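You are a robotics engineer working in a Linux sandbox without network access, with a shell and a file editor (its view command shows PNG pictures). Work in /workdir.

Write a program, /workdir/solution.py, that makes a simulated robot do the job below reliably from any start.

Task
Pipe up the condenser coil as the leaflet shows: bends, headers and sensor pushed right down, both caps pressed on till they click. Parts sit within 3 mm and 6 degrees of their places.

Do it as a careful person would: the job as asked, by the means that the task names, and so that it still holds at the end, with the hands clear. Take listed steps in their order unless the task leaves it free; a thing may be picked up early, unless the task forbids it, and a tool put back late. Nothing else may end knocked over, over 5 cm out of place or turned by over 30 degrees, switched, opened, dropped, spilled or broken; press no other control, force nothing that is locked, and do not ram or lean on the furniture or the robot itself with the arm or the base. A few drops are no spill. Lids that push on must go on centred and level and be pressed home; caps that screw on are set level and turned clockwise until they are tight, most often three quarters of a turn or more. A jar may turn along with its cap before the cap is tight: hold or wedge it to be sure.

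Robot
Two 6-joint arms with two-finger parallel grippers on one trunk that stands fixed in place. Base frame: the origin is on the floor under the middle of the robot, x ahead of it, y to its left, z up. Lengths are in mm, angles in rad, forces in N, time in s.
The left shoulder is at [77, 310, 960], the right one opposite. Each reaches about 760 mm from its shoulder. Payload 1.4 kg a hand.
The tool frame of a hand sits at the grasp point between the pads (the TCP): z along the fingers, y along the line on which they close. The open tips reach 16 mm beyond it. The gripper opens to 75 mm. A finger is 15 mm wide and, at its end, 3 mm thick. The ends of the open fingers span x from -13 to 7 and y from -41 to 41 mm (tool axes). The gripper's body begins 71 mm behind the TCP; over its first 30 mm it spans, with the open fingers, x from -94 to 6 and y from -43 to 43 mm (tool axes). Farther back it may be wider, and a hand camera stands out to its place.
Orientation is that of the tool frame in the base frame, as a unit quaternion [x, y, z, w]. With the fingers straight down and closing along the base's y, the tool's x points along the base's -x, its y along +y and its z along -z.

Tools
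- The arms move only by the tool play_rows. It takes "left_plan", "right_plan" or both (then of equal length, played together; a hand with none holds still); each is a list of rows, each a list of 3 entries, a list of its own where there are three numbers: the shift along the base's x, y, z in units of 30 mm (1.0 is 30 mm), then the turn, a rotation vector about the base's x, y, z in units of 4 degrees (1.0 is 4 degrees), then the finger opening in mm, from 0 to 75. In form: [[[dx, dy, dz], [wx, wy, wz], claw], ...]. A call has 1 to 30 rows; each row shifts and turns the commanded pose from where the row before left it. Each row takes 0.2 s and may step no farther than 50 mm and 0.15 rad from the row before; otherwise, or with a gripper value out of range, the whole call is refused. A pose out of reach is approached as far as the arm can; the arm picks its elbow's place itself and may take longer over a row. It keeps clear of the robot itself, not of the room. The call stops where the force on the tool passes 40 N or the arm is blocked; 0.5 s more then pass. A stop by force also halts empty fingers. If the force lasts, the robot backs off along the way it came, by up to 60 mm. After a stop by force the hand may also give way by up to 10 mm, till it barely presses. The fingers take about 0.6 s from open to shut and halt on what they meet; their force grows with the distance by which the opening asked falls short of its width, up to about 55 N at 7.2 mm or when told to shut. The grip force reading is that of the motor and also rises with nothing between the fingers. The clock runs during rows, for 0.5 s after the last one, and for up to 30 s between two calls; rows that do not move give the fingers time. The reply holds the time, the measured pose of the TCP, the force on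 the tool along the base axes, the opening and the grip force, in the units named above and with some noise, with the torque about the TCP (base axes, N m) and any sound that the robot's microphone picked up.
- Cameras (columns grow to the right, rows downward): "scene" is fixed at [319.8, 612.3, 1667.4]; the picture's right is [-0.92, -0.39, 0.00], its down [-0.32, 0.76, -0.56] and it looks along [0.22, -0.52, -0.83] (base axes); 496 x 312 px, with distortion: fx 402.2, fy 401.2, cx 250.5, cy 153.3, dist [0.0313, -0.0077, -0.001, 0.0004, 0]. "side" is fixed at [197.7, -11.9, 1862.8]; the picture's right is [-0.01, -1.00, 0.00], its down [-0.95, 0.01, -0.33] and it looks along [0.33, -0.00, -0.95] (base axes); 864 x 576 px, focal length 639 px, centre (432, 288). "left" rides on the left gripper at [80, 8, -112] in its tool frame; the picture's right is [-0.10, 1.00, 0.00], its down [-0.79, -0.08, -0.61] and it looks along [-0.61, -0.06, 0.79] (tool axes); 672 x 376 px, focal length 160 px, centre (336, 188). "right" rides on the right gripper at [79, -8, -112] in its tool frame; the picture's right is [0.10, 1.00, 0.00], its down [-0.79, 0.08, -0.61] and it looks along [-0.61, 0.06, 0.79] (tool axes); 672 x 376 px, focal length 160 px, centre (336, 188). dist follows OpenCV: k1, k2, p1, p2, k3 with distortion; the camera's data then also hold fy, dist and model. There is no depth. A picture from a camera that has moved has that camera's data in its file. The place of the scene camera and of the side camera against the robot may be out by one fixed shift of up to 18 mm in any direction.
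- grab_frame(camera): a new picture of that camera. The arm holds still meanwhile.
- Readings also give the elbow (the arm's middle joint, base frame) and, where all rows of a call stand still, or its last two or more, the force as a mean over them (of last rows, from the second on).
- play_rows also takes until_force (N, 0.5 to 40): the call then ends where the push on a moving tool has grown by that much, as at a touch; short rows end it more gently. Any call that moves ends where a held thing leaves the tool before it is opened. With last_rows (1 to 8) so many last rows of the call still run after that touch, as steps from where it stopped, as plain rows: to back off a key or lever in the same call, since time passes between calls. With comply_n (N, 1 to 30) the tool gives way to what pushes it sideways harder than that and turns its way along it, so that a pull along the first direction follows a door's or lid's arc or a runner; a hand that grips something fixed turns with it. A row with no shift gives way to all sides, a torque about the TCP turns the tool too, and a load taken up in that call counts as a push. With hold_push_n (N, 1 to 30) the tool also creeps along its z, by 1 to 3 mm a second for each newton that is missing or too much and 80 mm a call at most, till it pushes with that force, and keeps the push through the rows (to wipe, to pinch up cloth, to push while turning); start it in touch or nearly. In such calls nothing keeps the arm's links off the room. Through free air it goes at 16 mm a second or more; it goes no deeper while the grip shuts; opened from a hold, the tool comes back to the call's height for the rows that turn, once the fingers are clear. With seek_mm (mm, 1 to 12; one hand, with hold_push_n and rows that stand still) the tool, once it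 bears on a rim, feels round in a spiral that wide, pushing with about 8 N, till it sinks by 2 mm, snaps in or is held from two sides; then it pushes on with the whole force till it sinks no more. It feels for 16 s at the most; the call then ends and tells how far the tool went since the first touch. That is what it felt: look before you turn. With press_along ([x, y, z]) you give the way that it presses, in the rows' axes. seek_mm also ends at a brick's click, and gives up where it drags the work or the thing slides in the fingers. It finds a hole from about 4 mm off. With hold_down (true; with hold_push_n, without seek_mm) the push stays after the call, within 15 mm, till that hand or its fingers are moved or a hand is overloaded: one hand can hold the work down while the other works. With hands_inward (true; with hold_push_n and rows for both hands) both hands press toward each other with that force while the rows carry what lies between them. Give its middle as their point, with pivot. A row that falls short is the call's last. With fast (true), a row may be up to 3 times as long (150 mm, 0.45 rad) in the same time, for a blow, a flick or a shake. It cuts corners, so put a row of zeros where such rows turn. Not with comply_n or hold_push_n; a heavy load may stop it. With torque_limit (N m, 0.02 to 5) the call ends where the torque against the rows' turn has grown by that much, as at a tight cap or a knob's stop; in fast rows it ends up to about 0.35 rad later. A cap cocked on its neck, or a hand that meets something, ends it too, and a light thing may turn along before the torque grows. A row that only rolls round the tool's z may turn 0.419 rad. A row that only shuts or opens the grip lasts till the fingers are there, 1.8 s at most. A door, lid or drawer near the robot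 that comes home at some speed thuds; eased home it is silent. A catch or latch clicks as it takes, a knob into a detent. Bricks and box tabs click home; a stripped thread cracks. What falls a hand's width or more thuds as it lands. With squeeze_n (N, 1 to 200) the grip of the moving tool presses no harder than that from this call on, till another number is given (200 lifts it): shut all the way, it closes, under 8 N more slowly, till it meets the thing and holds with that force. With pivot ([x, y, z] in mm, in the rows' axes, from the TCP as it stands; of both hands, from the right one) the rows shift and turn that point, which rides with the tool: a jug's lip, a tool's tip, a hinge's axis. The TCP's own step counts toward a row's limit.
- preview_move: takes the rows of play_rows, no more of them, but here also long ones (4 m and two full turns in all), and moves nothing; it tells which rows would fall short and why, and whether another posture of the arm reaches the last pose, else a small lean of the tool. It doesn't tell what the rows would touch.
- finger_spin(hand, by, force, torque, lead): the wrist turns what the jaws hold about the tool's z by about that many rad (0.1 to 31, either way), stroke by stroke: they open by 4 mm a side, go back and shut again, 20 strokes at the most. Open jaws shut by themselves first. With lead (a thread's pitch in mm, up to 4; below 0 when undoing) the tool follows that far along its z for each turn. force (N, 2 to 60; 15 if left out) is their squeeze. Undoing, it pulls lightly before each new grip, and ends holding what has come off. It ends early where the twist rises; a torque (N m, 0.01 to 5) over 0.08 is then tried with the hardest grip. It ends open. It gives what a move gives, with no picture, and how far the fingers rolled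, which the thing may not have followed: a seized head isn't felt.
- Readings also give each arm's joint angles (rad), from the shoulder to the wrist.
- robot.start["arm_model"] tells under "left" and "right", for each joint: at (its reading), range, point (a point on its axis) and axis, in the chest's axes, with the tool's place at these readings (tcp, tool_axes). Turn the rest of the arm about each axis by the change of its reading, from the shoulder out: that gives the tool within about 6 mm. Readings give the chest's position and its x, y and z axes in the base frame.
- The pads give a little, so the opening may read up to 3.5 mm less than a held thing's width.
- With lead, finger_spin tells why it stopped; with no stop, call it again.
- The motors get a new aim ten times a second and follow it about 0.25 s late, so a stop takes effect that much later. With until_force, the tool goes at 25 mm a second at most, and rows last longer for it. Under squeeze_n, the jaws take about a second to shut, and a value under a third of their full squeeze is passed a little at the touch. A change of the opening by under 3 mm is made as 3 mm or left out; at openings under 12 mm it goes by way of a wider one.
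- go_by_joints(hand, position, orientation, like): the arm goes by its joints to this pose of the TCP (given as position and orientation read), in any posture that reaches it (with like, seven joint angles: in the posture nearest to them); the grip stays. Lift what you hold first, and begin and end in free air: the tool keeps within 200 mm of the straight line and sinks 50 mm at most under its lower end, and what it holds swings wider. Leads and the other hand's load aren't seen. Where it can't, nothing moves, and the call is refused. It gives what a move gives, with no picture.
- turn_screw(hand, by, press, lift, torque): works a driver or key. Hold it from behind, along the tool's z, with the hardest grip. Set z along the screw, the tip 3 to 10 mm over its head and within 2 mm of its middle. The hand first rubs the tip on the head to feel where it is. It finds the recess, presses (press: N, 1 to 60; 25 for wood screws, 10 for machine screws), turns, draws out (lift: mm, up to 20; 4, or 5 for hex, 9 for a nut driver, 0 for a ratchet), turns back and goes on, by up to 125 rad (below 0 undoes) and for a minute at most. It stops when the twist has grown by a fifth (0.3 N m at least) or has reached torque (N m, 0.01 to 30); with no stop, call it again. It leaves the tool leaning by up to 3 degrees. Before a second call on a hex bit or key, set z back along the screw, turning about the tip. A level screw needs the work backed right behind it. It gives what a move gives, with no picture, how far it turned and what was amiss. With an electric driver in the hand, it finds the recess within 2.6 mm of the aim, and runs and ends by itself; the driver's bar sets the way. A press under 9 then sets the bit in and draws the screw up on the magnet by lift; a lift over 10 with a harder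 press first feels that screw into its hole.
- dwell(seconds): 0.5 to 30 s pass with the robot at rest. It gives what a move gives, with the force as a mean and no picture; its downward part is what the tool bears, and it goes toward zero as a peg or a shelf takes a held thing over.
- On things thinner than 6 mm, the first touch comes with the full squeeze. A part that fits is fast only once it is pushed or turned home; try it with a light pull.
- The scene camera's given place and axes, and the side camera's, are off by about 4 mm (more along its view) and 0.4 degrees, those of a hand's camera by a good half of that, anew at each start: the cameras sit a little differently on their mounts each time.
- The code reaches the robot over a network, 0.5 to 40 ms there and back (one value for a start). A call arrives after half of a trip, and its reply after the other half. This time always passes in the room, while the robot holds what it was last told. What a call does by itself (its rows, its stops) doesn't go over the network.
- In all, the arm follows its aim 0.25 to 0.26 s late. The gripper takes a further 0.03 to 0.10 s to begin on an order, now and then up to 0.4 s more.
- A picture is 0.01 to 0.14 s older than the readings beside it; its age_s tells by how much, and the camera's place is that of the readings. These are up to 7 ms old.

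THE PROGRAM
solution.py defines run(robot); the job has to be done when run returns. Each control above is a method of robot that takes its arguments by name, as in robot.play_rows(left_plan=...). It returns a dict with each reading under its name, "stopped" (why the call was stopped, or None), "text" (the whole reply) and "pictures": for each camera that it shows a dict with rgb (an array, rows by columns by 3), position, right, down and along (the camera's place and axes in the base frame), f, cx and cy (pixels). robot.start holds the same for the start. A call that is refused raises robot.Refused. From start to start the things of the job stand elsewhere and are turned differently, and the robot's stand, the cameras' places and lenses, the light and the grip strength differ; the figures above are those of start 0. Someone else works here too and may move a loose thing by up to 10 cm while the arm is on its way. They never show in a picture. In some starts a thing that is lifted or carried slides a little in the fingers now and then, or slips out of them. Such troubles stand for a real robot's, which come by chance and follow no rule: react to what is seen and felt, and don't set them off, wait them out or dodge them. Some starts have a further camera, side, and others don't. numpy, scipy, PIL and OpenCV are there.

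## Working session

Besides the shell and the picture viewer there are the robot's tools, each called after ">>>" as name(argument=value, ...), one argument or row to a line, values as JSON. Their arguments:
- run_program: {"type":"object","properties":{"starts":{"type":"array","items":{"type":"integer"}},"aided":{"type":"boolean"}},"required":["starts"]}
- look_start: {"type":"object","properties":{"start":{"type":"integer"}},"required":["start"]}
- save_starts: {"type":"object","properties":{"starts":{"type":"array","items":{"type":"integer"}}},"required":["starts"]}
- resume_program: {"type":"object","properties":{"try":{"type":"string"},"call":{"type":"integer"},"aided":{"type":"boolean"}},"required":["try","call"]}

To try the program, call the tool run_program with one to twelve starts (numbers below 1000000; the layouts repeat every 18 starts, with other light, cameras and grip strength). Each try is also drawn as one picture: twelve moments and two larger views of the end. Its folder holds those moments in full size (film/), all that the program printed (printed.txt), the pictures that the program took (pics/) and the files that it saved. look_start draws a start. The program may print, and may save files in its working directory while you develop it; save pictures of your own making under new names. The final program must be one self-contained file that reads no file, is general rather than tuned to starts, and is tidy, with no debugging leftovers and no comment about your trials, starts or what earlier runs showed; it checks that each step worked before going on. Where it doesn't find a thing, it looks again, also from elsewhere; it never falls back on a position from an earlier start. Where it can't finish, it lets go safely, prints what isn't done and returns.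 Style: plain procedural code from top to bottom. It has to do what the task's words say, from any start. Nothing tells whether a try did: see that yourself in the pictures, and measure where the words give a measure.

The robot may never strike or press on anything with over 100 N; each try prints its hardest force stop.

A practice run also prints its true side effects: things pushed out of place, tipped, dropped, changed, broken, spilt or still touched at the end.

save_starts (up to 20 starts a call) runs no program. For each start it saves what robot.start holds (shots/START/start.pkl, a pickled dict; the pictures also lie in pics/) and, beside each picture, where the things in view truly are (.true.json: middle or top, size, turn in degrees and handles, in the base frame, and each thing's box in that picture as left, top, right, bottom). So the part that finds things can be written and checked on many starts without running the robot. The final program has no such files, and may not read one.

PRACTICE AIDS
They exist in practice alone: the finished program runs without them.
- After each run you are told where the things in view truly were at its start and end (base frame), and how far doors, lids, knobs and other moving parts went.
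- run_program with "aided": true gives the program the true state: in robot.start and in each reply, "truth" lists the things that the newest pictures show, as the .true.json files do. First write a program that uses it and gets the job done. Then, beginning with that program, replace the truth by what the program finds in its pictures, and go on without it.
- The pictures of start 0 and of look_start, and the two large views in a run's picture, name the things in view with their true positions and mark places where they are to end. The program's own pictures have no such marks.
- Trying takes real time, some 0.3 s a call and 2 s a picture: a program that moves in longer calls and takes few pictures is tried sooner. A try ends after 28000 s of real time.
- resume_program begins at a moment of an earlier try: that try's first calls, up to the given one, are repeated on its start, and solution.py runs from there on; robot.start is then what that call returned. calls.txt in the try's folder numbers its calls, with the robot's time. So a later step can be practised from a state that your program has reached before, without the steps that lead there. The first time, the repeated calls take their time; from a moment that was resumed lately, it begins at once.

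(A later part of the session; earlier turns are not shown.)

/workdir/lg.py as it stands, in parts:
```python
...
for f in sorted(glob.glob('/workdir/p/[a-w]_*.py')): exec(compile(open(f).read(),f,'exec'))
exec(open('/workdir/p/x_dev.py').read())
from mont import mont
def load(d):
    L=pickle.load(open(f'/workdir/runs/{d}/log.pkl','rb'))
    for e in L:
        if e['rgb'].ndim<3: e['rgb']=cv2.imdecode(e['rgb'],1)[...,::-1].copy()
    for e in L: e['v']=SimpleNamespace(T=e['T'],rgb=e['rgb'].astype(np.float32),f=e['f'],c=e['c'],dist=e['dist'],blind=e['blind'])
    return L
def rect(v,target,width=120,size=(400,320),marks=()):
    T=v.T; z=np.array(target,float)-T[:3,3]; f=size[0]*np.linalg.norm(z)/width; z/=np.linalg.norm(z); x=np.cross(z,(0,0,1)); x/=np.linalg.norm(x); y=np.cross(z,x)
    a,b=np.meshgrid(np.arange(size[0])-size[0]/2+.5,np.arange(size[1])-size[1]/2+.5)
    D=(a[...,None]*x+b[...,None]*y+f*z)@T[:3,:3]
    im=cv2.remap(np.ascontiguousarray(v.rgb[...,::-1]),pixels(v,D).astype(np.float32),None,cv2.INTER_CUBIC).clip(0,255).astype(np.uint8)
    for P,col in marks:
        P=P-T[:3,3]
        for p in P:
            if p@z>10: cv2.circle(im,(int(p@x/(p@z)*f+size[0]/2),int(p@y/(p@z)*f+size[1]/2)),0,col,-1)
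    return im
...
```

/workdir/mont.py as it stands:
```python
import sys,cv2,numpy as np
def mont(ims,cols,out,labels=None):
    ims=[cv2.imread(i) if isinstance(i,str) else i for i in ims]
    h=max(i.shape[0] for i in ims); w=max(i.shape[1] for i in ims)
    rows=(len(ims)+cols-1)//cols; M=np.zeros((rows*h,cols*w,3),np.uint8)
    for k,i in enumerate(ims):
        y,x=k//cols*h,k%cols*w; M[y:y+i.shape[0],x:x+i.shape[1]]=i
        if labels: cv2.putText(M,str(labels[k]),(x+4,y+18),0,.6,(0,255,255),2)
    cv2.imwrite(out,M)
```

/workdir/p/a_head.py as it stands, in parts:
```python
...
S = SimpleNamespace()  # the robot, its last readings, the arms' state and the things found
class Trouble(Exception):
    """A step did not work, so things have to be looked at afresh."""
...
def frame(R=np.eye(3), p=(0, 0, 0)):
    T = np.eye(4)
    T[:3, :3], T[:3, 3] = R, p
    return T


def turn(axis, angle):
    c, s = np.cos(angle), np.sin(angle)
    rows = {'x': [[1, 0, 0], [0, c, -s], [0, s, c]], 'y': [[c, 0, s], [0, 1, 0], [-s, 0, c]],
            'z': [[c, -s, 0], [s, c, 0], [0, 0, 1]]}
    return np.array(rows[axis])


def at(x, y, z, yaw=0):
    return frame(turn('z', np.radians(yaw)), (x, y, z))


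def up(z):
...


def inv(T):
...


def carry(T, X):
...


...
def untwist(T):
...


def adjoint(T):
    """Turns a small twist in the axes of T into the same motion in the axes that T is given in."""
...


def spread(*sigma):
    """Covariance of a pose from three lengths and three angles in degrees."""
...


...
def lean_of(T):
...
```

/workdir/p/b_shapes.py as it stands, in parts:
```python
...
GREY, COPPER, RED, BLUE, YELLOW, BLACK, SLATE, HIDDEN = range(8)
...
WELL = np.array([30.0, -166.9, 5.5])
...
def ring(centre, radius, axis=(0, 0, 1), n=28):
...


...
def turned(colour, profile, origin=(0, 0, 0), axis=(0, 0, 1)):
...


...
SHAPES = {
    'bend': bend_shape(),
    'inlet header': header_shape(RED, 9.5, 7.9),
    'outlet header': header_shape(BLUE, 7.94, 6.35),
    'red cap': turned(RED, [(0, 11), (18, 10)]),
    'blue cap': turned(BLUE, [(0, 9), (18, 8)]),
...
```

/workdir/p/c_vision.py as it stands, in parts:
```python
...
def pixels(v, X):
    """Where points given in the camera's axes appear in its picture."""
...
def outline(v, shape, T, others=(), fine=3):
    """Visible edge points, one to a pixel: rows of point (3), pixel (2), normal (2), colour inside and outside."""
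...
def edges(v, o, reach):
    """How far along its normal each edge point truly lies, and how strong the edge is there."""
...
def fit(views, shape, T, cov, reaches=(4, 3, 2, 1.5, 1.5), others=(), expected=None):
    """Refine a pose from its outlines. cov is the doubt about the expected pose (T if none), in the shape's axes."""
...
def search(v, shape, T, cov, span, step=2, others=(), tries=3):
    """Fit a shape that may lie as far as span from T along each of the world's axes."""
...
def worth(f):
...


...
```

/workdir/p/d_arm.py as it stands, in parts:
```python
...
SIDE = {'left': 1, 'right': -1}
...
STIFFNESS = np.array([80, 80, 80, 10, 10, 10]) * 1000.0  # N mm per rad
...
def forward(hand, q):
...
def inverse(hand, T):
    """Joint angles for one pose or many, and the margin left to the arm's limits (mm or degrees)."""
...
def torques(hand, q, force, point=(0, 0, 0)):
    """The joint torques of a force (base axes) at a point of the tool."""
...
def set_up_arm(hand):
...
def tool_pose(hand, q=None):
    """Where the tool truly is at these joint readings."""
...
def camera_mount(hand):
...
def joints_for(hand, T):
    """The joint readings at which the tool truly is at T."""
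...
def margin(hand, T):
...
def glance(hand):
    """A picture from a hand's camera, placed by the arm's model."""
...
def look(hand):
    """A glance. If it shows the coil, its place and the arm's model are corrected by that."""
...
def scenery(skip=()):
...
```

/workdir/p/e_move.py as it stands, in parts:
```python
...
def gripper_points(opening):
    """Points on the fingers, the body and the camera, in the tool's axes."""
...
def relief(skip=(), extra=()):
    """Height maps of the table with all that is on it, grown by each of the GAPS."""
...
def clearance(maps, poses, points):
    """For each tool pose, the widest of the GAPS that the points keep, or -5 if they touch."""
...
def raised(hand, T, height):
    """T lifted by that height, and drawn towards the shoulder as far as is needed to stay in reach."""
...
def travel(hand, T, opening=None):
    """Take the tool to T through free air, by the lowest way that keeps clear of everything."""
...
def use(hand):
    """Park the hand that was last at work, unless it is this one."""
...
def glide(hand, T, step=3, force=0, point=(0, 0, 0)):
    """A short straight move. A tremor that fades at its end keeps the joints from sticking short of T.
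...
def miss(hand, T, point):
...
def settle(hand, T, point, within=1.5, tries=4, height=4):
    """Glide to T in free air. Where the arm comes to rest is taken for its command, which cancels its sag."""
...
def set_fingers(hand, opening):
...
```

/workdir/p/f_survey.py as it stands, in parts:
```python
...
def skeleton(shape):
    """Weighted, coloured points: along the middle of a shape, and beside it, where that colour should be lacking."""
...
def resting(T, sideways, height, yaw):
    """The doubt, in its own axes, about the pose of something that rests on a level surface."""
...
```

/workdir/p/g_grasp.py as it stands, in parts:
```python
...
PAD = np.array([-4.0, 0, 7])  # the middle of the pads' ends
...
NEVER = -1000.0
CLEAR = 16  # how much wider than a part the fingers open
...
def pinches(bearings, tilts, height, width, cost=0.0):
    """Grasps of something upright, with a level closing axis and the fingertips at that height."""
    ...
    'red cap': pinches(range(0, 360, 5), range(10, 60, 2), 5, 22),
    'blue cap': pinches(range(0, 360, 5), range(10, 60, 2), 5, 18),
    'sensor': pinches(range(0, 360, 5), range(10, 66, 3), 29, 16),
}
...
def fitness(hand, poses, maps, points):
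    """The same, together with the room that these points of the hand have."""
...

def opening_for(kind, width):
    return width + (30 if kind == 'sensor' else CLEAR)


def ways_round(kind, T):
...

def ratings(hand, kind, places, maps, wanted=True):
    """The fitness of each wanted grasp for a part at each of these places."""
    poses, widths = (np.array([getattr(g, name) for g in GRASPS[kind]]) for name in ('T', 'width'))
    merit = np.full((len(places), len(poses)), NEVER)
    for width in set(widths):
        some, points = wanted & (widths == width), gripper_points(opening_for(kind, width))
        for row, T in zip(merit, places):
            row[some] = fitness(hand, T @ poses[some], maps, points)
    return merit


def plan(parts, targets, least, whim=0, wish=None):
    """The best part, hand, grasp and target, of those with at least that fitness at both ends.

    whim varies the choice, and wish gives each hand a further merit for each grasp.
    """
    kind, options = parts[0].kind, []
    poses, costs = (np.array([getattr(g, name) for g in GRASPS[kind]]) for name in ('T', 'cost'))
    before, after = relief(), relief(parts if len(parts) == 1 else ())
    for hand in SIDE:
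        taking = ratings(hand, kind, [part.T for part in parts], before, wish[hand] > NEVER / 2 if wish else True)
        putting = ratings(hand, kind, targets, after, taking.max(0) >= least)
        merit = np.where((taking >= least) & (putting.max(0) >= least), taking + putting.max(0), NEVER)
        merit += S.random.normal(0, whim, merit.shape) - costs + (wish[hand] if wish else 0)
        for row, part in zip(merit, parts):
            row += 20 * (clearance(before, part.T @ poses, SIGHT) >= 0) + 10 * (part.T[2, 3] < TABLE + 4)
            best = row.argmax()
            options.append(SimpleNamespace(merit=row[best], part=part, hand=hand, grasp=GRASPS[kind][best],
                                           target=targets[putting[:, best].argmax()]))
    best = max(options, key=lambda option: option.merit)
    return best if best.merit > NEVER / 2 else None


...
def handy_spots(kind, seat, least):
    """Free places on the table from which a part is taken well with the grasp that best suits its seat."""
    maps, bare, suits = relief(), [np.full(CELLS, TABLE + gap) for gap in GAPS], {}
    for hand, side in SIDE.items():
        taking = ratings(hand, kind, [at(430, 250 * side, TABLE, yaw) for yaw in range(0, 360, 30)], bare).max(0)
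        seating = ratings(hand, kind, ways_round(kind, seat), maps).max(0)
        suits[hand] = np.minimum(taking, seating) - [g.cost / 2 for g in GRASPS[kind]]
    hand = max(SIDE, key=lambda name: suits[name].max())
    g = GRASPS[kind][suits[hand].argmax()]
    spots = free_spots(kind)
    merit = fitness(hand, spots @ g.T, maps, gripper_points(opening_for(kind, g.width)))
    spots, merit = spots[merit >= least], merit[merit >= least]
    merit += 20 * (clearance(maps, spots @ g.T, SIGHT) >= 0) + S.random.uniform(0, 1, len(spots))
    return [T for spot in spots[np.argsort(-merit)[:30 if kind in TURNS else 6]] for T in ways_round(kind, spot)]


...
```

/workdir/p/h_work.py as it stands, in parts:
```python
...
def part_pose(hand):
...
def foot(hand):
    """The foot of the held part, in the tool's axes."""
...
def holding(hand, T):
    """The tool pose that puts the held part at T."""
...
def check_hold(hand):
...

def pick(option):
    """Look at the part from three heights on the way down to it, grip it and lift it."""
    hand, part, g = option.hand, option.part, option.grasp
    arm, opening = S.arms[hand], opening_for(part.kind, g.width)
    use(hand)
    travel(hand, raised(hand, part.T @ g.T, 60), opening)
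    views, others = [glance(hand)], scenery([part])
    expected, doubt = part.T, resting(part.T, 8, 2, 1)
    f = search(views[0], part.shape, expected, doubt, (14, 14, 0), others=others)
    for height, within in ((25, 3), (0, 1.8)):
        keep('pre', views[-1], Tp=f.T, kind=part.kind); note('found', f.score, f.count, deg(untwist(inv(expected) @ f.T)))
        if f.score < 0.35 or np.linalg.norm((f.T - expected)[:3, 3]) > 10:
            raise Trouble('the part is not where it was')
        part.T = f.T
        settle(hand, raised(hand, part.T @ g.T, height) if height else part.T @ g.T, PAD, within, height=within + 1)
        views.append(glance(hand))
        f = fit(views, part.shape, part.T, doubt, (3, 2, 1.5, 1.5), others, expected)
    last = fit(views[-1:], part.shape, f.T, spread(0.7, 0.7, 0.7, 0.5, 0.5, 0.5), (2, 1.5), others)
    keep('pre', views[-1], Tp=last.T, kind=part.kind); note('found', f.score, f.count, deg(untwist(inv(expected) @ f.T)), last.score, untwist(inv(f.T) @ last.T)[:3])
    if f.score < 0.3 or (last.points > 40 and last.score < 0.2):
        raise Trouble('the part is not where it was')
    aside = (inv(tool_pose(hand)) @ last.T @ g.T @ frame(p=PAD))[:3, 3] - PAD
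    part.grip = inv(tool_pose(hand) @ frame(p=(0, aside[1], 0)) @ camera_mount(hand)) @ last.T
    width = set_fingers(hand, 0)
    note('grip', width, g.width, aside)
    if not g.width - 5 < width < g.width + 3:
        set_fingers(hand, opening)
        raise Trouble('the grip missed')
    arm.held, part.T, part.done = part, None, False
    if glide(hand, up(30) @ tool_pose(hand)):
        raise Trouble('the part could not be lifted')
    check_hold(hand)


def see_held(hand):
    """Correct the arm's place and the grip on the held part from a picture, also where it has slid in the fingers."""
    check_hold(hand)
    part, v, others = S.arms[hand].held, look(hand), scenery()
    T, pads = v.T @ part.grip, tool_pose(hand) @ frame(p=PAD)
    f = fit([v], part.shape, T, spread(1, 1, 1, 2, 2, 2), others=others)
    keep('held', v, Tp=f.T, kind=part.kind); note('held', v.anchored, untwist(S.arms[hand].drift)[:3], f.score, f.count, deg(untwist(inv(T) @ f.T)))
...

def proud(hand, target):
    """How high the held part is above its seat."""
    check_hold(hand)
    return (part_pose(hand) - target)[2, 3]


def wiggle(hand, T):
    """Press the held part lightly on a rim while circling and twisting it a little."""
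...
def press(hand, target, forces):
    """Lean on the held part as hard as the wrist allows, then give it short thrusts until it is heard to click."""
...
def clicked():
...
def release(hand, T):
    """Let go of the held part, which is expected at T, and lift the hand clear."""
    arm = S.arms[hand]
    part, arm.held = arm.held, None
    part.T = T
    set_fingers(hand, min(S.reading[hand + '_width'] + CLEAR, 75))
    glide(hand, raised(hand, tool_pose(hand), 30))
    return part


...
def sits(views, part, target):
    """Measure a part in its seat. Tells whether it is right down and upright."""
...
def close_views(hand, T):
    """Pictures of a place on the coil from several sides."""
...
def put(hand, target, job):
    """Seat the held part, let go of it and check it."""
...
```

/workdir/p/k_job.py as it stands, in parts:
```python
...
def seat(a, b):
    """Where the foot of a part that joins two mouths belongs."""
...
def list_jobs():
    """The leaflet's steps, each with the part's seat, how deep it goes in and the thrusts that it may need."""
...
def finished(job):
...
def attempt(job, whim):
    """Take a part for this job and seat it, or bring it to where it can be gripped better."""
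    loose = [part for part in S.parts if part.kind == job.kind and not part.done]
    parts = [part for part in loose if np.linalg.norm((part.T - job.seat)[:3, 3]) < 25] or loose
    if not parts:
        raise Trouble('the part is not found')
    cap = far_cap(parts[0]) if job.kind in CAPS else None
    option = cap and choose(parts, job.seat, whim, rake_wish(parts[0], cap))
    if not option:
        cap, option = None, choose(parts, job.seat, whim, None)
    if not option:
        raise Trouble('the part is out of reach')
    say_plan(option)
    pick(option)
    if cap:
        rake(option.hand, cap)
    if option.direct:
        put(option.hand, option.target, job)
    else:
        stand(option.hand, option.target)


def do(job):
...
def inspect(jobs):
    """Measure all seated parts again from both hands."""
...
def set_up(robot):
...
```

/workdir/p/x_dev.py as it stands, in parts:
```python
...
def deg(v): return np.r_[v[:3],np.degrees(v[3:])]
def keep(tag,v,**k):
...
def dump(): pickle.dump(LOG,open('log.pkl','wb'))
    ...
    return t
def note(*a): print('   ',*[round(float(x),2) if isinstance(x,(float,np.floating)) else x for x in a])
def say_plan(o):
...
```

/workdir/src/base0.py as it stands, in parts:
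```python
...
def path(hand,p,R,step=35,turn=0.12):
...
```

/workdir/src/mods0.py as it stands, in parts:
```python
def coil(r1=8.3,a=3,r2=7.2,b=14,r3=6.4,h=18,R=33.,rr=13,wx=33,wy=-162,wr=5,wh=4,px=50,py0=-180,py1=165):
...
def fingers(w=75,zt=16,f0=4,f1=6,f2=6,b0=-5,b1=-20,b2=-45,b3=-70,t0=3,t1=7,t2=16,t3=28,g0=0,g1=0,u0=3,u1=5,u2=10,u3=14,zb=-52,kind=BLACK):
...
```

View /workdir/v/a.png

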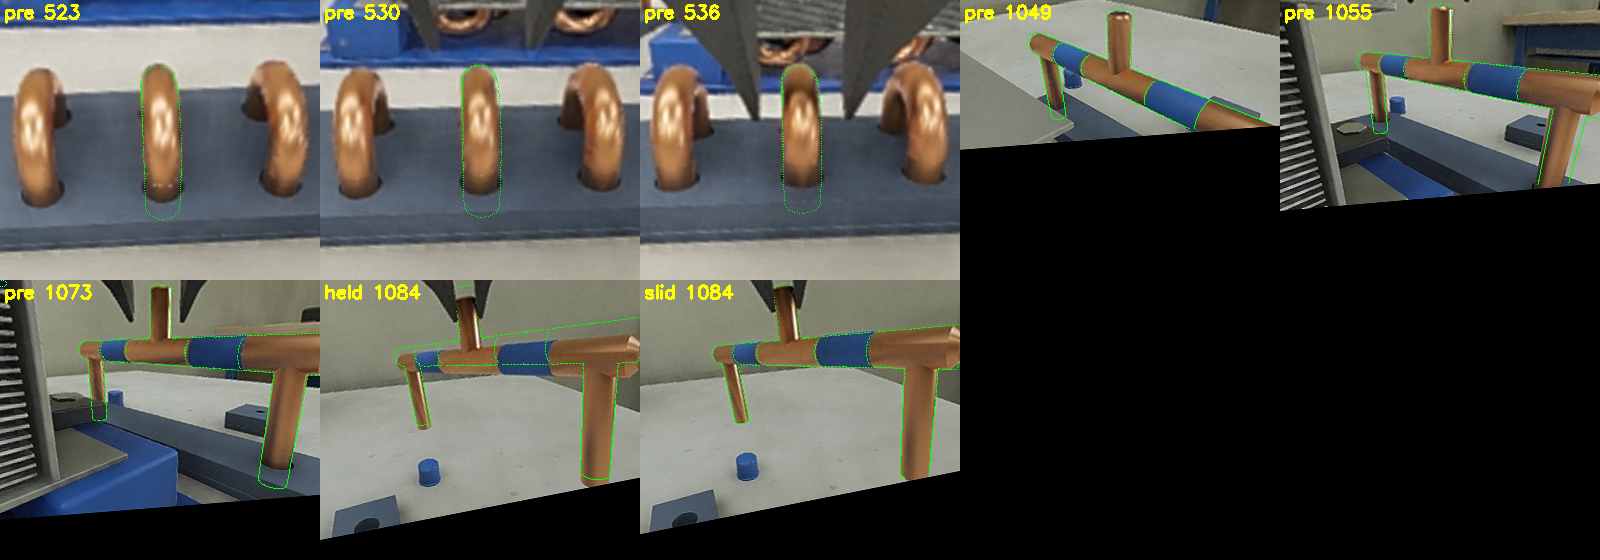

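```bash
cd /workdir; grep -l "seek" runs/*/solution.py; grep -n "seek\|hold_push" p/x*.py | cut -c1-220; for d in $(grep -l "seek_mm" runs/*/solution.py | xargs -n1 dirname); do echo $d; grep -i -E "seek|felt|sank" $d/printed.txt | cut -c1-300 | head -8; done
```

```text
runs/010_start0/solution.py
p/x3.py:31:    for method in ('plain','spiral','seek'):
p/x3.py:42:            play(hand,[commanded(hand)]*3,hold_push_n=8,seek_mm=6,press_along=[0,0,-1]); print([l for l in S.reading['text'].split('\n') if ':' not in l or not l.startswith(('left','right','chest'))])
p/x3.py:44:        if method=='seek':
runs/010_start0
seek 0 0
seek 2.5 0
seek 0 2.5
seek -3 -2
```

```bash
cd /workdir; sed -n 18,52p p/x3.py | cut -c1-200; grep -v '^ *$' runs/010_start0/printed.txt | grep -A7 "^seek" | cut -c1-420
```

```text
    print('grasp err', deg(untwist(inv(part.T) @ tool_pose(hand)@inv(g))))
    part.grip = inv(tool_pose(hand) @ camera_mount(hand)) @ part.T; arm.held = part; p0=part.T[:3,3]; part.T = None
    slide(hand, up(30) @ tool_pose(hand),3); tell('lifted',p0+[0,0,50])
    def goal(z,dx=0,dy=0): return frame(p=(dx,dy,z))@target @ inv(part.grip) @ inv(camera_mount(hand))
    travel(hand, goal(20))
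    x,y=target[:2,3]; travel(other, pointing(x-90, y+170, 900, -50, 50))
    def measure(both=False):
        v = look(hand); f = fit([v], part.shape, v.T @ part.grip, spread(2, 2, 2, 5, 5, 4), others=standing()+moved(COIL,S.coil)); keep('held', v, Tp=f.T)
        print('  held', v.anchored, round(f.score,2), f.count, deg(untwist(inv(v.T @ part.grip) @ f.T)), deg(np.sqrt(np.diag(f.cov))))
        w = look(other); w.blind = w.blind + v.blind; f2 = fit([v,w], part.shape, f.T, spread(2, 2, 2, 5, 5, 4), others=standing()+moved(COIL,S.coil)); keep('other', w, Tp=f2.T)
        print('  both', w.anchored, round(f2.score,2), f2.count,deg(untwist(inv(f.T)@f2.T)),deg(np.sqrt(np.diag(f2.cov))));  part.grip = inv(v.T) @ f2.T
        return (camera_mount(hand) @ part.grip)[:3, 3]
    foot=measure(); tell('hover',target[:3,3]); lead=None
    for method in ('plain','spiral','seek'):
      for dx,dy in ((0,0),(2.5,0),(0,2.5),(-3,-2)):
        print(method,dx,dy); lead=aim(hand,goal(3,dx,dy),foot,lead=lead); show('  start',hand)
        q0 = joints_for(hand, goal(3,dx,dy)); c0 = commanded(hand)
        def cmd(z,F,ex=0,ey=0): return c0+joints_for(hand,goal(z,dx+ex,dy+ey))-q0+torques(hand,q0,[0,0,-F],foot)/STIFFNESS
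        if method=='plain':
            play(hand,[cmd(z,0) for z in (1,-1,-3,-5)]+[cmd(-6,F) for F in (1,2,3,4)])
        elif method=='spiral':
            play(hand,[cmd(z,0) for z in (1,-1,-3,-5)]+[cmd(-6,F) for F in (1,2)]); show('  touch',hand)
            play(hand,[cmd(-6,2,r*np.cos(k),r*np.sin(k)) for k,r in enumerate(np.r_[np.linspace(3,14,22),9,5,2,0])])
        else:
            play(hand,[commanded(hand)]*3,hold_push_n=8,seek_mm=6,press_along=[0,0,-1]); print([l for l in S.reading['text'].split('\n') if ':' not in l or not l.startswith(('left','right','chest'))])
        show('  end',hand); tell('  ',target[:3,3])
        if method=='seek':
            for k in range(8):
                if S.reading[hand+'_position'][2]>goal(12)[2,3]: break
                take_reading(robot.play_rows(**{hand+'_plan':[[[0,0,.17],[0,0,0],0]]*3}))
            T=forward(hand,joints_for(hand,goal(20))); take_reading(robot.go_by_joints(hand=hand,position=T[:3,3].tolist(),orientation=Rotation.from_matrix(T[:3,:3]).as_quat().tolist())); arm.command=
        else:
            play(hand,[cmd(z,0) for z in (-5,0,5,10,15,20,25)])
        foot=measure()
  finally: dump()
seek 0 0
   aim [-1.   3.2 -1.9] [-1.3  1.9  1.2] [-2.1  1.9 -1.2] [-1.5  2.   3.7] [-0.6  1.8  1.4] [-0.6  1.8  2.8]
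  start rel [-1.84 -0.55  5.81  0.19  0.09  0.1 ] F [8.1 5.3 1. ] w 49.0  []
['time: 240.2', 'the right tool went since the first touch: [-0.3, 0.4, -0.3]']
  end rel [-1.91  0.73 -9.28  2.36  0.07 -0.96] F [-11.1  -8.6   8. ] w 49.0  []
   TRUTH [622.0, -17.0, 866.0] -91.0 1 [845.0, 888.0]
   ups 4 [ 0.5  -0.58  1.48 -1.09  0.41  0.36]
  held True 0.74 154 [-0.2  -0.16 -0.06 -2.23  0.58  1.05] [0.27 1.26 0.17 3.45 1.   2.65]
--
seek 2.5 0
   aim [-2.8  0.9 -3.4] [-0.6  1.   1.8] [-0.8  1.7 -0.6] [-1.1  1.5 -0.2] [-1.7  1.1  0.8] [-0.5  1.6  3.4]
  start rel [-1.63  2.01  6.39  0.14  0.07  0.06] F [ 0.  -0.9 -0.3] w 49.0  []
['time: 278.1', 'the right tool went since the first touch: [0.0, 0.6, -0.1]']
  end rel [ -9.08  17.75 -18.49   8.24   2.61  -0.83] F [-4.5 -4.4  4.9] w 49.0  []
   TRUTH [639.0, -11.0, 858.0] -92.0 9 [835.0, 881.0]
   ups 6 [ 0.17 -1.58  1.29 -1.15  0.07  0.22]
  held True 0.78 195 [ 0.07  0.87  0.07 -0.06 -0.23  0.56] [0.17 0.91 0.16 3.15 0.67 1.88]
--
seek 0 2.5
   aim [-0.7 -0.5 -0.3] [-0.3  0.8  5.5] [0.2 2.  0.6] [-0.  2. -1.] [-0.4  1.6 -0.7] [-0.6  0.7 -2.7]
  start rel [-3.16 -0.56  0.34 -0.16 -0.38  0.06] F [ 3.2  1.1 -0.6] w 49.0  []
['time: 316.3', 'the right tool went since the first touch: [-1.7, -1.1, -2.4]']
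  end rel [ -3.2   -0.42 -10.32   8.34   2.44   0.89] F [-3.1 -5.7  5.3] w 49.3  []
   TRUTH [621.0, -17.0, 866.0] -91.0 4 [843.0, 888.0]
   ups 6 [ 0.14 -0.87  0.85 -0.48  0.07 -0.11]
  held True 0.75 172 [-0.09  0.8  -0.66 -0.41 -0.03 -0.7 ] [0.2  1.1  0.19 3.15 0.8  2.33]
--
seek -3 -2
   aim [-0.6  3.   0.1] [-1.7  2.1  1.7] [-1.8  2.2  2.3] [-1.6  2.9  1.4] [-1.3  1.6  0.6] [-0.9  2.   1. ]
  start rel [-0.01 -3.86  3.96  0.24  0.11 -0.07] F [ 7.2  3.7 -0.2] w 49.3  []
['time: 354.2', 'the right tool went since the first touch: [0.1, 0.5, -0.3]']
  end rel [-1.61  0.63 -9.74  3.76  0.44 -1.45] F [-10.8  -7.3   8. ] w 49.3  []
   TRUTH [622.0, -17.0, 866.0] -91.0 0 [845.0, 888.0]
   ups 4 [ 0.34 -3.23  6.84 -3.37  0.42  0.43]
  held True 0.77 164 [ 0.12  0.09  0.47 -2.46 -0.05  1.15] [0.23 1.05 0.2  3.28 0.9  2.23]
```

```bash
cd /workdir; for r in 1 2 9; do sed -n '/PLAN.*sensor/,/seen/p' runs/022_start$r/printed.txt | grep -E "PLAN|hover|sunk|thrust|grip"| cut -c1-120; done; cat > t21.py <<'E'
from lg import *
ims=[]
for d in ('024_start0','024_start6','022_start1'):
    L=load(d); W=carry(L[0]['coil'],WELL)
    c=[(np.linalg.norm(e['T'][:3,3]-W)/ (0.3+((e['T'][2,3]-W[2])/np.linalg.norm(e['T'][:3,3]-W))),k) for k,e in enumerate(L) if not any(kk=='sensor' and t is not None and t[2,3]>800 for kk,t in e['parts']) and (pixels(e['v'],carry(inv(e['T']),W))>5).all() and (pixels(e['v'],carry(inv(e['T']),W))<[667,371]).all() and e['T'][2,3]>W[2]+30]
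    for _,k in sorted(c)[:4]: ims.append(rect(L[k]['v'],W,40,(300,260)))
mont(ims,4,'v/a.png',['']*len(ims))
E
python3 t21.py
```

```text
PLAN 1533s sensor right 112 [ 498. -316.  742.] tilt 37 cant 0 16 margin [64. 38.]
    grip 14.4 16 [ 0.81  1.71 -1.16]
    hover [-1.01  0.42  6.7 ] [0.67 0.61]
    hover [-0.28 -0.16 -0.51] [0.36 0.34]
    sunk [ 3.11  2.08 23.34] [-0.59 -0.45]
    sunk [3.13 0.52 2.64] [-0.89 -0.16]
    thrust 12 [ 1.34  2.36 -0.29] []
PLAN 2249s sensor right 109 [ 547. -255.  743.] tilt 52 cant 0 16 margin [55. 43.]
    grip 14.6 16 [-1.39 -1.24  0.26]
    hover [-1.1  -0.55  7.27] [0.37 0.87]
    hover [0.   1.35 2.17] [ 0.4  -0.45]
    sunk [ 1.19  1.77 18.38] [-0.41 -0.34]
    sunk [1.49 2.05 3.38] [-0.6  -0.48]
    thrust 12 [-0.08  3.26  0.48] []
    NO PLAN sensor 0
PLAN 2280s sensor right 109 [ 563. -216.  743.] tilt 52 cant 0 16 margin [65. 27.]
    grip 14.6 16 [-0.19 -0.25  0.38]
    hover [-1.09 -0.81  2.96] [0.21 0.54]
    hover [ 0.55 -0.69  3.16] [-0.43 -0.07]
    sunk [ 3.91  1.31 23.5 ] [-0.77 -0.35]
    sunk [4.71 1.71 6.2 ] [-1.28 -0.45]
    thrust 12 [2.71 4.84 0.83] []
    NO PLAN sensor 0
```

View /workdir/v/a.png

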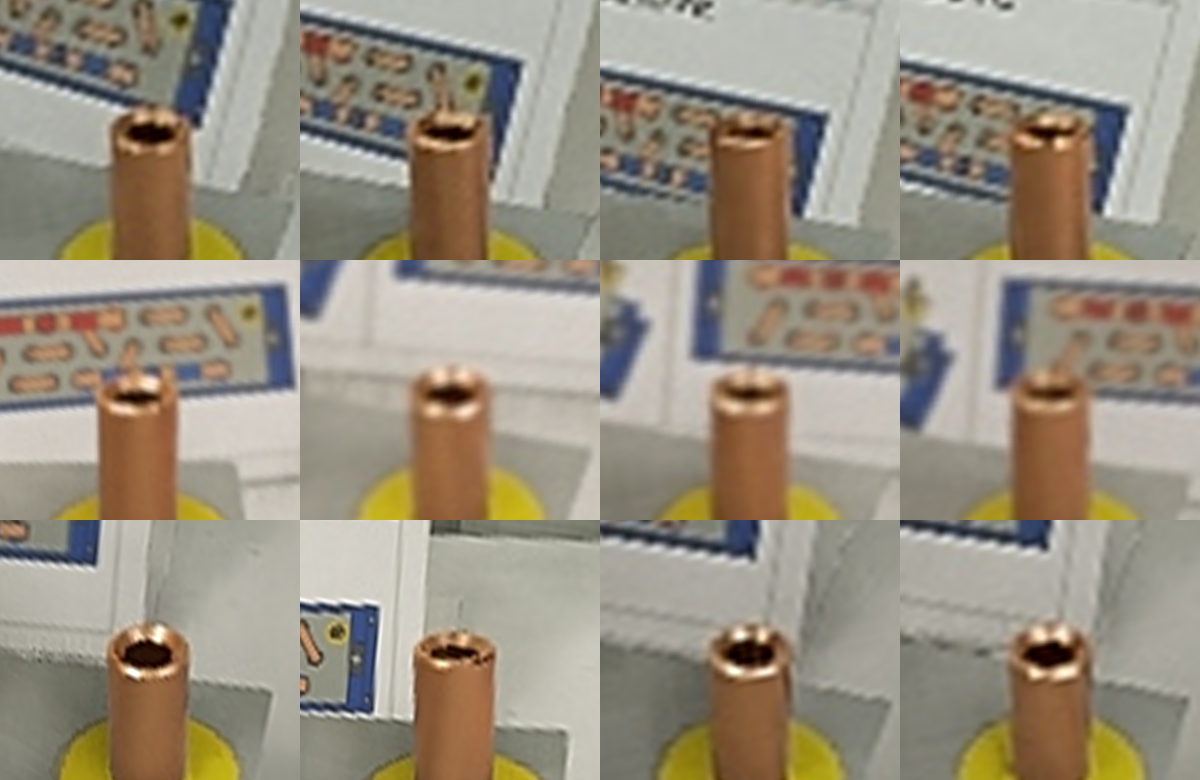

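```bash
cd /workdir; cat > t22.py <<'E'
from lg import *
L=load('024_start6'); st=pickle.load(open('shots/6/start.pkl','rb'))
S.robot=SimpleNamespace(start=st); S.reading=st; S.arms={}; S.heard=[]
for h in SIDE: set_up_arm(h)
for e in L:
    if 1250<e['time']<1330:
        S.coil=e['coil']; S.fixtures=[]; S.parts=[SimpleNamespace(T=t,shape=SHAPES[k]) for k,t in e['parts']]
        T=e['T']@inv(camera_mount('right')); m=relief()
        print(e['tag'],e['time'],T[:3,3],'tilt',180-lean_of(T),'q',inverse('right',T)[0],margin('right',T),clearance(m,T[None],gripper_points(16)),e['T'][:3,3])
        if e['tag']=='slid':
            U=S.coil@at(*WELL)@up(7)@inv(inv(T)@e['Tp']); print('  wanted',U[:3,3],180-lean_of(U),inverse('right',U),clearance(m,U[None],gripper_points(16)),carry(U,[80,0,-112]))
print(S.coil[:3,3])
E
python3 t22.py; grep -n "" runs/024_start6/calls.txt | awk -F'[ :]+' '{print}' | sed -n '440,462p' | cut -c1-200
```

```text
held 1253.5 [ 690.38 -171.13  922.66] tilt 58.76872731874495 q [ 0.06  1.13  0.59  0.63  0.84 -0.58] 7.806968251383239 [12.] [ 618.   -287.18  913.42]
held 1262.2 [ 691.21 -172.82  909.84] tilt 58.83002015480389 q [ 0.05  1.13  0.63  0.59  0.83 -0.58] 9.93752655401272 [12.] [ 618.67 -288.75  900.41]
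slid 1262.2 [ 691.21 -172.82  909.84] tilt 58.83002015480389 q [ 0.05  1.13  0.63  0.59  0.83 -0.58] 9.93752655401272 [12.] [ 618.67 -288.75  900.41]
  wanted [ 682.4  -169.31  911.9 ] 45.479374028964145 (array([0.21, 1.01, 0.76, 0.58, 1.6 , 0.03]), np.float64(17.11631362574127)) [12.] [ 548.38 -192.12  933.39]
held 1282.7 [ 678.5  -178.31  899.04] tilt 44.774712284567954 q [ 0.09  1.29  0.24  1.06  0.99 -0.69] -19.119681131652328 [12.] [ 607.42 -293.05  922.97]
held 1296.0 [ 683.62 -175.08  911.32] tilt 47.0476021336309 q [ 0.09  1.27  0.24  1.02  0.98 -0.68] -17.23835165446735 [12.] [ 611.84 -290.35  930.07]
held 1310.9 [ 682.06 -177.35  895.03] tilt 45.847119494579744 q [ 0.08  1.3   0.24  1.03  0.98 -0.68] -18.778400373886484 [12.] [ 610.41 -292.24  916.41]
[663.62   0.96 853.51]
440:440 1373.4 s play_rows
441:441 1373.4 s grab_frame
442:442 1378.2 s play_rows
443:443 1378.2 s grab_frame
444:444 1380.8 s play_rows
445:445 1380.8 s grab_frame
446:446 1383.8 s play_rows
447:447 1383.8 s grab_frame
448:448 1390.7 s play_rows
449:449 1392.6 s play_rows
450:450 1396.6 s play_rows
451:451 1400.3 s play_rows
452:452 1400.3 s grab_frame
453:453 1404.0 s play_rows
454:454 1404.0 s grab_frame
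455:455 1410.0 s play_rows
456:456 1410.0 s grab_frame
457:457 1413.2 s play_rows
458:458 1413.2 s grab_frame
459:459 1416.2 s play_rows
460:460 1416.2 s grab_frame
461:461 1418.7 s play_rows
462:462 1418.7 s grab_frame
```

```bash
cd /workdir; cat > t23.py <<'E'
from lg import *
ims=[]
for d,t in (('024_start0',1452),('024_start0',1481),('024_start6',1233),('024_start6',1262),('022_start1',1548),('022_start1',1570)):
    e=min([e for e in load(d) if e.get('kind')=='sensor' and e['tag'] in('pre','held')],key=lambda e:abs(e['time']-t))
    v=e['v'];T=e['Tp']; o=outline(v,SHAPES['sensor'],T); dd,s=edges(v,o,2)
    bad=(abs(dd)>0.6)|(s<4)
    ims.append(rect(v,carry(T,[0,0,27]),30,(260,560),[(carry(T,o[~bad,:3]),(0,255,0)),(carry(T,o[bad,:3]),(0,0,255)),(carry(T,ring((0,0,0),3)),(255,0,0))]))
mont(ims,6,'v/a.png',['']*len(ims))
E
sed -i 's/,0,col,-1)/,1 if size[1]>500 else 0,col,-1)/' lg.py; python3 t23.py
```

```text
(no output)
```

View /workdir/v/a.png

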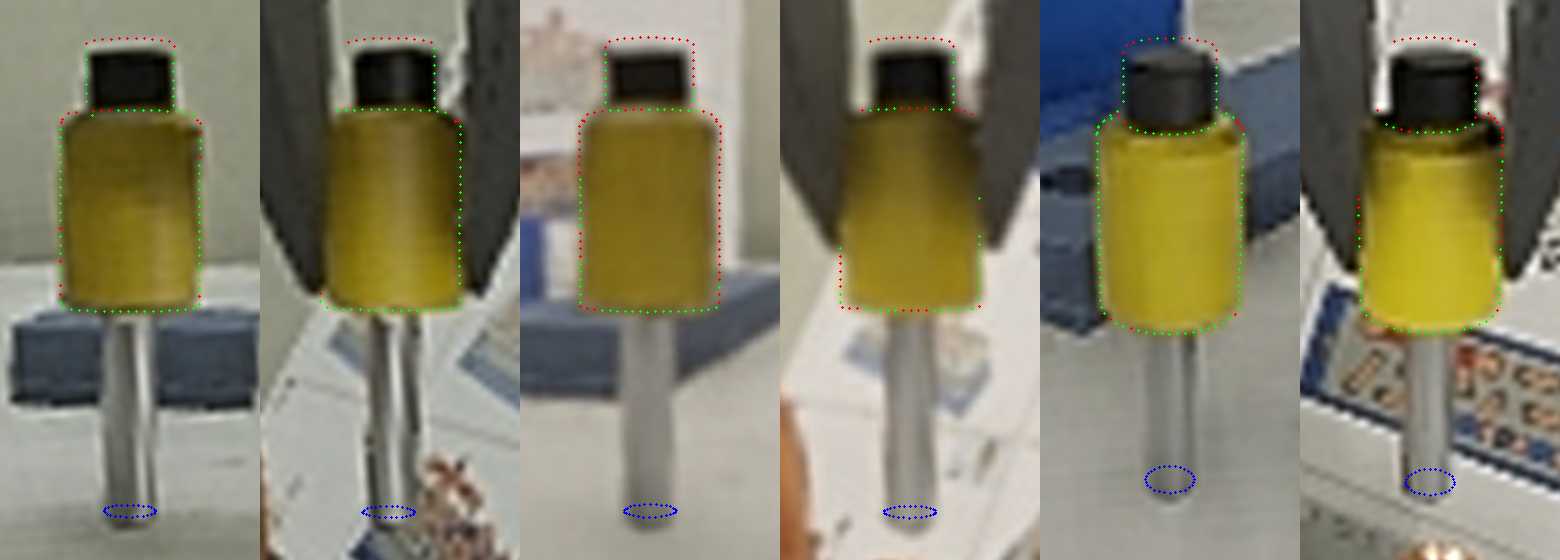

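```bash
cd /workdir; cat > t24.py <<'E'
from lg import *
E=[]
for d in ('024_start0','024_start6','022_start1','022_start2','022_start9'):
    L=load(d)
    E+=[e for e in L if e.get('kind') and e['tag'] in('pre','held')]
def sh_sensor(p):
    z0,z1,r,c,rk=p
    return (turned(GREY, [(0, 3), (z0, 3)]) + turned(YELLOW, [(z0, r-c), (z0+c,r), (z1-c, r), (z1, r-c)]) + turned(BLACK, [(z1, rk), (53.4, rk),(54,rk-0.6)]))
def sh_cap(col):
    def f(p):
        r0,r1,c=p
        return turned(col,[(0,r0),(18-c,r1),(18,r1-c)])
    return f
def score(sh,es):
    fs=[fit([e['v']],sh,e['Tp'],spread(1.5,1.5,1.5,.5,.5,.5),(2,1.5,1.5)) for e in es]
    res=[]
    for e,f in zip(es,fs):
        o=outline(e['v'],sh,f.T); d,s=edges(e['v'],o,1.5); d=d[s>4]; res.append(np.minimum((d-np.median(d)*0)**2,0.6).mean())
    return np.mean(res),np.mean([f.score for f in fs]),np.mean([untwist(inv(e['Tp'])@f.T)[:3] for e,f in zip(es,fs)],0)
for kind,mk,p in (('sensor',sh_sensor,[25,47,8,1,5]),('red cap',sh_cap(RED),[11,10,0.3]),('blue cap',sh_cap(BLUE),[9,8,0.3])):
    es=[e for e in E if e['kind']==kind and lean_of(e['Tp'])<3 and not (kind=='sensor' and e['Tp'][2,3]<760 and e['time']>1530 and e['time']<1760 and lean_of(e['Tp'])>5)][:26]
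    print(kind,len(es),'old',score(SHAPES[kind],es)); p=np.array(p,float); best=score(mk(p),es); print(p,best)
    for step in (0.5,0.25):
        for k in range(len(p)):
            for sg in (1,-1):
                while True:
                    q=p.copy(); q[k]+=sg*step
                    if q.min()<0.04: break
                    r=score(mk(q),es)
                    if r[0]<best[0]-1e-4: best,p=r,q
                    else: break
        print(p,best)
E
time python3 t24.py
```

```text
sensor 26 old (np.float64(0.21233222919706563), np.float64(0.7346016839589151), array([ 0.38,  0.22, -0.13]))
[25. 47.  8.  1.  5.] (np.float64(0.17232322358914914), np.float64(0.8179351346458239), array([-0.27, -0.12, -0.92]))
[24.5 47.   8.   1.5  5. ] (np.float64(0.15972242301725975), np.float64(0.8476006690190501), array([-0.04, -0.05, -0.77]))
[24.5  47.    7.75  1.5   5.  ] (np.float64(0.15024070936576295), np.float64(0.869179008932528), array([-0.25, -0.18, -0.73]))
red cap 26 old (np.float64(0.14653148370592126), np.float64(0.8502802596895636), array([ 0.21,  0.49, -0.05]))
[11.  10.   0.3] (np.float64(0.15044348583090222), np.float64(0.8549628031578157), array([ 0.17,  0.51, -0.03]))
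[11.  10.   0.8] (np.float64(0.14807618528551889), np.float64(0.8528639837658056), array([0.04, 0.51, 0.13]))
[11.   10.    1.05] (np.float64(0.1478690309156625), np.float64(0.8533906020747257), array([-0.01,  0.51,  0.17]))
blue cap 26 old (np.float64(0.16484471157955116), np.float64(0.8450737572815067), array([ 0.08, -0.35, -0.01]))
[9.  8.  0.3] (np.float64(0.179272644213569), np.float64(0.8182426551652644), array([ 0.03, -0.38,  0.05]))
[9.  8.  0.8] (np.float64(0.17471289646872248), np.float64(0.8405772170720774), array([-0.03, -0.43,  0.17]))
[9.25 8.25 0.8 ] (np.float64(0.15404890449877037), np.float64(0.8430538115496484), array([ 0.11, -0.3 ,  0.11]))
real	0m24.601s
user	0m19.793s
sys	0m4.918s
```

```bash
cd /workdir; grep -A8 "PLAN 720" /tmp/p0.txt | cut -c1-130; python3 - <<'E'
s=open('p/b_shapes.py').read()
old=s[s.index("    'red cap': turned"):s.index("}\n",s.index("    'red cap': turned"))]
new="""    'red cap': turned(RED, [(0, 11), (17.2, 10), (18, 9.2)]),
    'blue cap': turned(BLUE, [(0, 9.3), (17.2, 8.3), (18, 7.5)]),
    'sensor': (turned(GREY, [(0, 3), (24.6, 3)]) + turned(YELLOW, [(24.6, 6.5), (26, 7.9), (45.6, 7.9), (47, 6.5)])
               + turned(BLACK, [(47, 5), (53.4, 5), (54, 4.4)])),
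"""
open('p/b_shapes.py','w').write(s.replace(old,new))

s=open('p/e_move.py').read()
s=s.replace('''    arm = S.arms[hand]
    for _ in range(tries):
        if glide(hand, T):
            raise Trouble('a move was stopped')
''','''    arm = S.arms[hand]
    if margin(hand, T) < -2:
        raise Trouble('a pose is out of reach')
    for _ in range(tries):
        if glide(hand, T) or np.linalg.norm(miss(hand, T, point)) > 30:
            raise Trouble('the arm is held up')
''')
open('p/e_move.py','w').write(s)

s=open('p/g_grasp.py').read()
s=s.replace('''def opening_for(kind, width):
    return width + (30 if kind == 'sensor' else CLEAR)
''','''def opening_for(kind, width, taking=True):
    return width + (26 if taking and kind == 'sensor' else CLEAR)
''')
s=s.replace('''def ratings(hand, kind, places, maps, wanted=True):''','''def ratings(hand, kind, places, maps, wanted=True, taking=True):''')
s=s.replace("gripper_points(opening_for(kind, width))\n","gripper_points(opening_for(kind, width, taking))\n")
s=s.replace("after, taking.max(0) >= least)","after, taking.max(0) >= least, False)")
s=s.replace("seating = ratings(hand, kind, ways_round(kind, seat), maps).max(0)","seating = ratings(hand, kind, ways_round(kind, seat), maps, taking=False).max(0)")
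s=s.replace("'sensor': pinches(range(0, 360, 5), range(10, 66, 3), 29, 16)","'sensor': pinches(range(0, 360, 5), range(10, 66, 3), 30, 16)")
open('p/g_grasp.py','w').write(s)

s=open('p/h_work.py').read()
old=s[s.index('def pick'):s.index('def proud')]
new='''def pick(option):
    """Look at the part from three heights on the way down to it, grip it and lift it."""
    hand, part, g = option.hand, option.part, option.grasp
    arm, opening, others = S.arms[hand], opening_for(part.kind, g.width), scenery([part])
    use(hand)
    travel(hand, raised(hand, part.T @ g.T, 60), opening)
    v = glance(hand)
    f = search(v, part.shape, part.T, resting(part.T, 8, 2, 1), (14, 14, 0), others=others)
    keep('pre', v, Tp=f.T, kind=part.kind); note('found', f.score, f.count, deg(untwist(inv(part.T) @ f.T)))
    if f.score < 0.35 or np.linalg.norm((f.T - part.T)[:3, 3]) > 10:
        raise Trouble('the part is not where it was')
    shake = adjoint(g.T) @ spread(0.7, 1.3, 0.7, 0.15, 0.15, 0.15) @ adjoint(g.T).T
    for height, within in ((25, 3), (0, 1.8), (0, 1.8), (0, 1.8)):
        part.T = f.T
        settle(hand, raised(hand, f.T @ g.T, height) if height else f.T @ g.T, PAD, within, height=within + 1)
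        v = glance(hand)
        f = fit([v], part.shape, f.T, f.cov + shake, (4, 3, 2, 1.5, 1.5), others)
        aside = carry(inv(tool_pose(hand)) @ f.T @ g.T, PAD) - PAD
        keep('pre', v, Tp=f.T, kind=part.kind); note('found', f.score, f.count, deg(untwist(inv(part.T) @ f.T)), aside)
        if f.points > 40 and f.score < 0.3:
            raise Trouble('the part is not where it was')
        if height == 0 and np.linalg.norm(aside) < 3.2:
            break
    part.grip = part.gripped = inv(tool_pose(hand) @ frame(p=(0, aside[1], 0)) @ camera_mount(hand)) @ f.T
    width = set_fingers(hand, 0)
    note('grip', width, g.width)
    if not g.width - 5 < width < g.width + 3:
        set_fingers(hand, opening)
        raise Trouble('the grip missed')
    arm.held, part.T, part.done = part, None, False
    if glide(hand, up(30) @ tool_pose(hand)):
        raise Trouble('the part could not be lifted')
    check_hold(hand)


def see_held(hand):
    """Correct the arm's place and the grip on the held part from a picture, also where it has slid in the fingers."""
    check_hold(hand)
    part, v, others = S.arms[hand].held, look(hand), scenery()
    T, pads = v.T @ part.gripped, tool_pose(hand) @ frame(p=PAD)
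    f = fit([v], part.shape, v.T @ part.grip, spread(1, 1, 1, 2, 2, 2), others=others, expected=T)
    keep('held', v, Tp=f.T, kind=part.kind); note('held', v.anchored, untwist(S.arms[hand].drift)[:3], f.score, f.count, deg(untwist(inv(T) @ f.T)), S.reading[hand + '_width'])
    for angles, swing in (([0], 3), ([-0.5, -0.2, 0.2, 0.5], 15)):
        if f.score < 0.55:
            A = adjoint(inv(T) @ pads)
            doubt = A @ spread(5, 0.7, 5, 1.5, swing, 1.5) @ A.T
            starts = [up(-drop) @ pads @ frame(turn('y', angle)) @ inv(pads) @ T for angle in angles for drop in (-5, 0, 5, 10)]
            slid = max((fit([v], part.shape, start, doubt, (6, 4, 3, 2, 1.5, 1.5), others, T) for start in starts), key=worth)
            if slid.score > 0.55 and worth(slid) > 1.4 * worth(f):
                f, part.gripped = slid, inv(v.T) @ slid.T
            keep('slid', v, Tp=slid.T, kind=part.kind); note('slid', slid.score, slid.count, f is slid, deg(untwist(inv(pads) @ slid.T @ inv(T) @ pads)))
    part.grip = inv(v.T) @ f.T


def best_way(hand, seat):
    """The way round in which the held part, as it is gripped, goes best into its seat."""
    targets, maps, width = np.array(ways_round(S.arms[hand].held.kind, seat)), relief(), S.reading[hand + '_width']
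    merit = fitness(hand, up(4) @ holding(hand, targets), maps, gripper_points(width + 4))
    if merit.max() < NEVER / 2:
        raise Trouble('the grip does not suit the seat')
    return targets[np.argmax(merit + np.maximum(fitness(hand, holding(hand, targets), maps, gripper_points(width + CLEAR)), -50))]


def skid(hand, T):
    """How far the foot of a part held at T skids on a rim for each mm that the hand goes on down."""
    q, point = joints_for(hand, holding(hand, T)), foot(hand)
    way = carry(forward(hand, q + torques(hand, q, [0, 0, 0.01], point) / STIFFNESS), point) - carry(forward(hand, q), point)
    return way * [1, 1, 0] / way[2]


def insert(hand, target, depth, beyond):
    """Line the held part up over its seat, or that far beyond it, and lower it in. Tells whether it went down."""
    sight = (target - holding(hand, target) @ camera_mount(hand))[:3, 3] * [1, 1, 0]
    aim = frame(p=beyond * sight / np.linalg.norm(sight) - 3 * skid(hand, target)) @ target
    over = up(depth + 7) @ aim
    note('aim', (aim - target)[:2, 3])
    settle(hand, holding(hand, up(9) @ over), foot(hand), 3, height=6)
    for count in range(5):
        see_held(hand)
        error = miss(hand, holding(hand, over), foot(hand))
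        note('hover', error, np.degrees(part_pose(hand)[:2, 2]))
        if count and np.hypot(*error[:2]) < 1.4:
            break
        settle(hand, holding(hand, over), foot(hand), 1.1, 3)
    for height in (depth - 7, max(depth - 14, -2)):
        glide(hand, holding(hand, up(height) @ aim), 1.5)
        note('sunk', (part_pose(hand) - target)[:3, 3], np.degrees(part_pose(hand)[:2, 2]))
    if proud(hand, target) > depth - 6:
        wiggle(hand, target @ up(depth - 1))
        note('wiggled', (part_pose(hand) - target)[:3, 3], np.degrees(part_pose(hand)[:2, 2]))
    return proud(hand, target) < depth - 5


def centred(hand, target):
    """Whether the held part is seen in its seat and not beside it."""
    see_held(hand)
    note('centred', (part_pose(hand) - target)[:3, 3], np.degrees(part_pose(hand)[:2, 2]))
    return np.hypot(*(part_pose(hand) - target)[:2, 3]) < 4.5


'''
s=s.replace(old,new)
old=s[s.index('def put'):]
new='''def put(hand, job):
    """Seat the held part, let go of it and check it."""
    S.heard = []
    for beyond in (0, -2, 2, 0, -3.5, 3.5):
        target = best_way(hand, job.seat)
        travel(hand, raised(hand, holding(hand, target), job.depth + 35))
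        see_held(hand)
        if insert(hand, target, job.depth, beyond) and (job.kind != 'sensor' or centred(hand, target)):
            press(hand, target, job.forces)
            if clicked() or 'cap' not in job.kind:
                break
        glide(hand, up(job.depth + 15 - proud(hand, target)) @ tool_pose(hand))
    else:
        raise Trouble('the part does not go home')
    job.part, job.seat = release(hand, target), target
    if not sits([look(hand)], job.part, target) and not sits(close_views(hand, target), job.part, target):
        raise Trouble('the part does not sit right')


'''
s=s.replace(old,new)
open('p/h_work.py','w').write(s)
s=open('p/k_job.py').read()
s=s.replace("put(option.hand, option.target, job)","put(option.hand, job)")
open('p/k_job.py','w').write(s)

s=open('p/x_dev.py').read()
s=s.replace("def note(*a): print('   ',*[round(float(x),2) if isinstance(x,(float,np.floating)) else x for x in a])",
"""import builtins
def print(*a,**k):
    with open('notes.txt','a') as f: builtins.print(*a,**k,file=f)
    if 'x_quiet' not in globals() or not a[0].startswith((' ','PLAN')): builtins.print(*a,**k)
def note(*a): print('   ',*[round(float(x),2) if isinstance(x,(float,np.floating)) else x for x in a])""")
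open('p/x_dev.py','w').write(s)
E
cat > p/x8.py <<'E'
x_quiet=1
def run(robot):
    jobs=[]
    try:
        set_up(robot); jobs=list_jobs()
        for job in jobs: do(job)
        inspect(jobs)
        use(None)
    finally:
        dump(); print('done',''.join(str(int(finished(j))) for j in jobs),S.reading['time'])
E
./mk.sh x_dev.py x8.py; grep -n "1436\.\|143[0-9]\.[0-9] s" runs/024_start0/calls.txt | head; python3 - <<'E'
import sys; sys.path.insert(0,'/workdir')
from lg import *
print([ (k,len(skeleton(s))) for k,s in SHAPES.items()])
E
```

```text
PLAN 720s  bend left 107 [481.  81. 746.] tilt 45 cant 0 12.7 margin [70. 32.] gap [4. 6.]
    found 0.85 188 [ 0.14  2.46 -3.28  0.09 -0.   -0.5 ]
    settle [-0.06 -0.02  2.31]
    found 0.46 184 [ 0.47  2.22 -3.07  0.05 -0.02 -0.3 ]
    settle [-0.87 -0.23 -0.97]
    found 0.25 168 [ 5.18  0.55 -0.78 -0.02  0.01  1.08] 0.57 [-0.24 -0.93  0.01]
bend: the part is not where it was 743.0 []
    survey [] inl 0.60 0.75 0 out 0.60 0.74 0 ben 0.62 0.86 0 ben 0.60 0.83 0 red 0.88 0.97 0 blu 0.82 0.98 0 sen 0.82 0.80 0
PLAN 799s  bend left 112 [481.  81. 746.] tilt 48 cant 0 12.7 margin [69. 44.] gap [4. 6.]
454:454 1430.1 s play_rows
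455:455 1436.0 s play_rows
456:456 1436.1 s grab_frame
[('bend', 126), ('inlet header', 378), ('outlet header', 378), ('red cap', 21), ('blue cap', 21), ('sensor', 21)]
```

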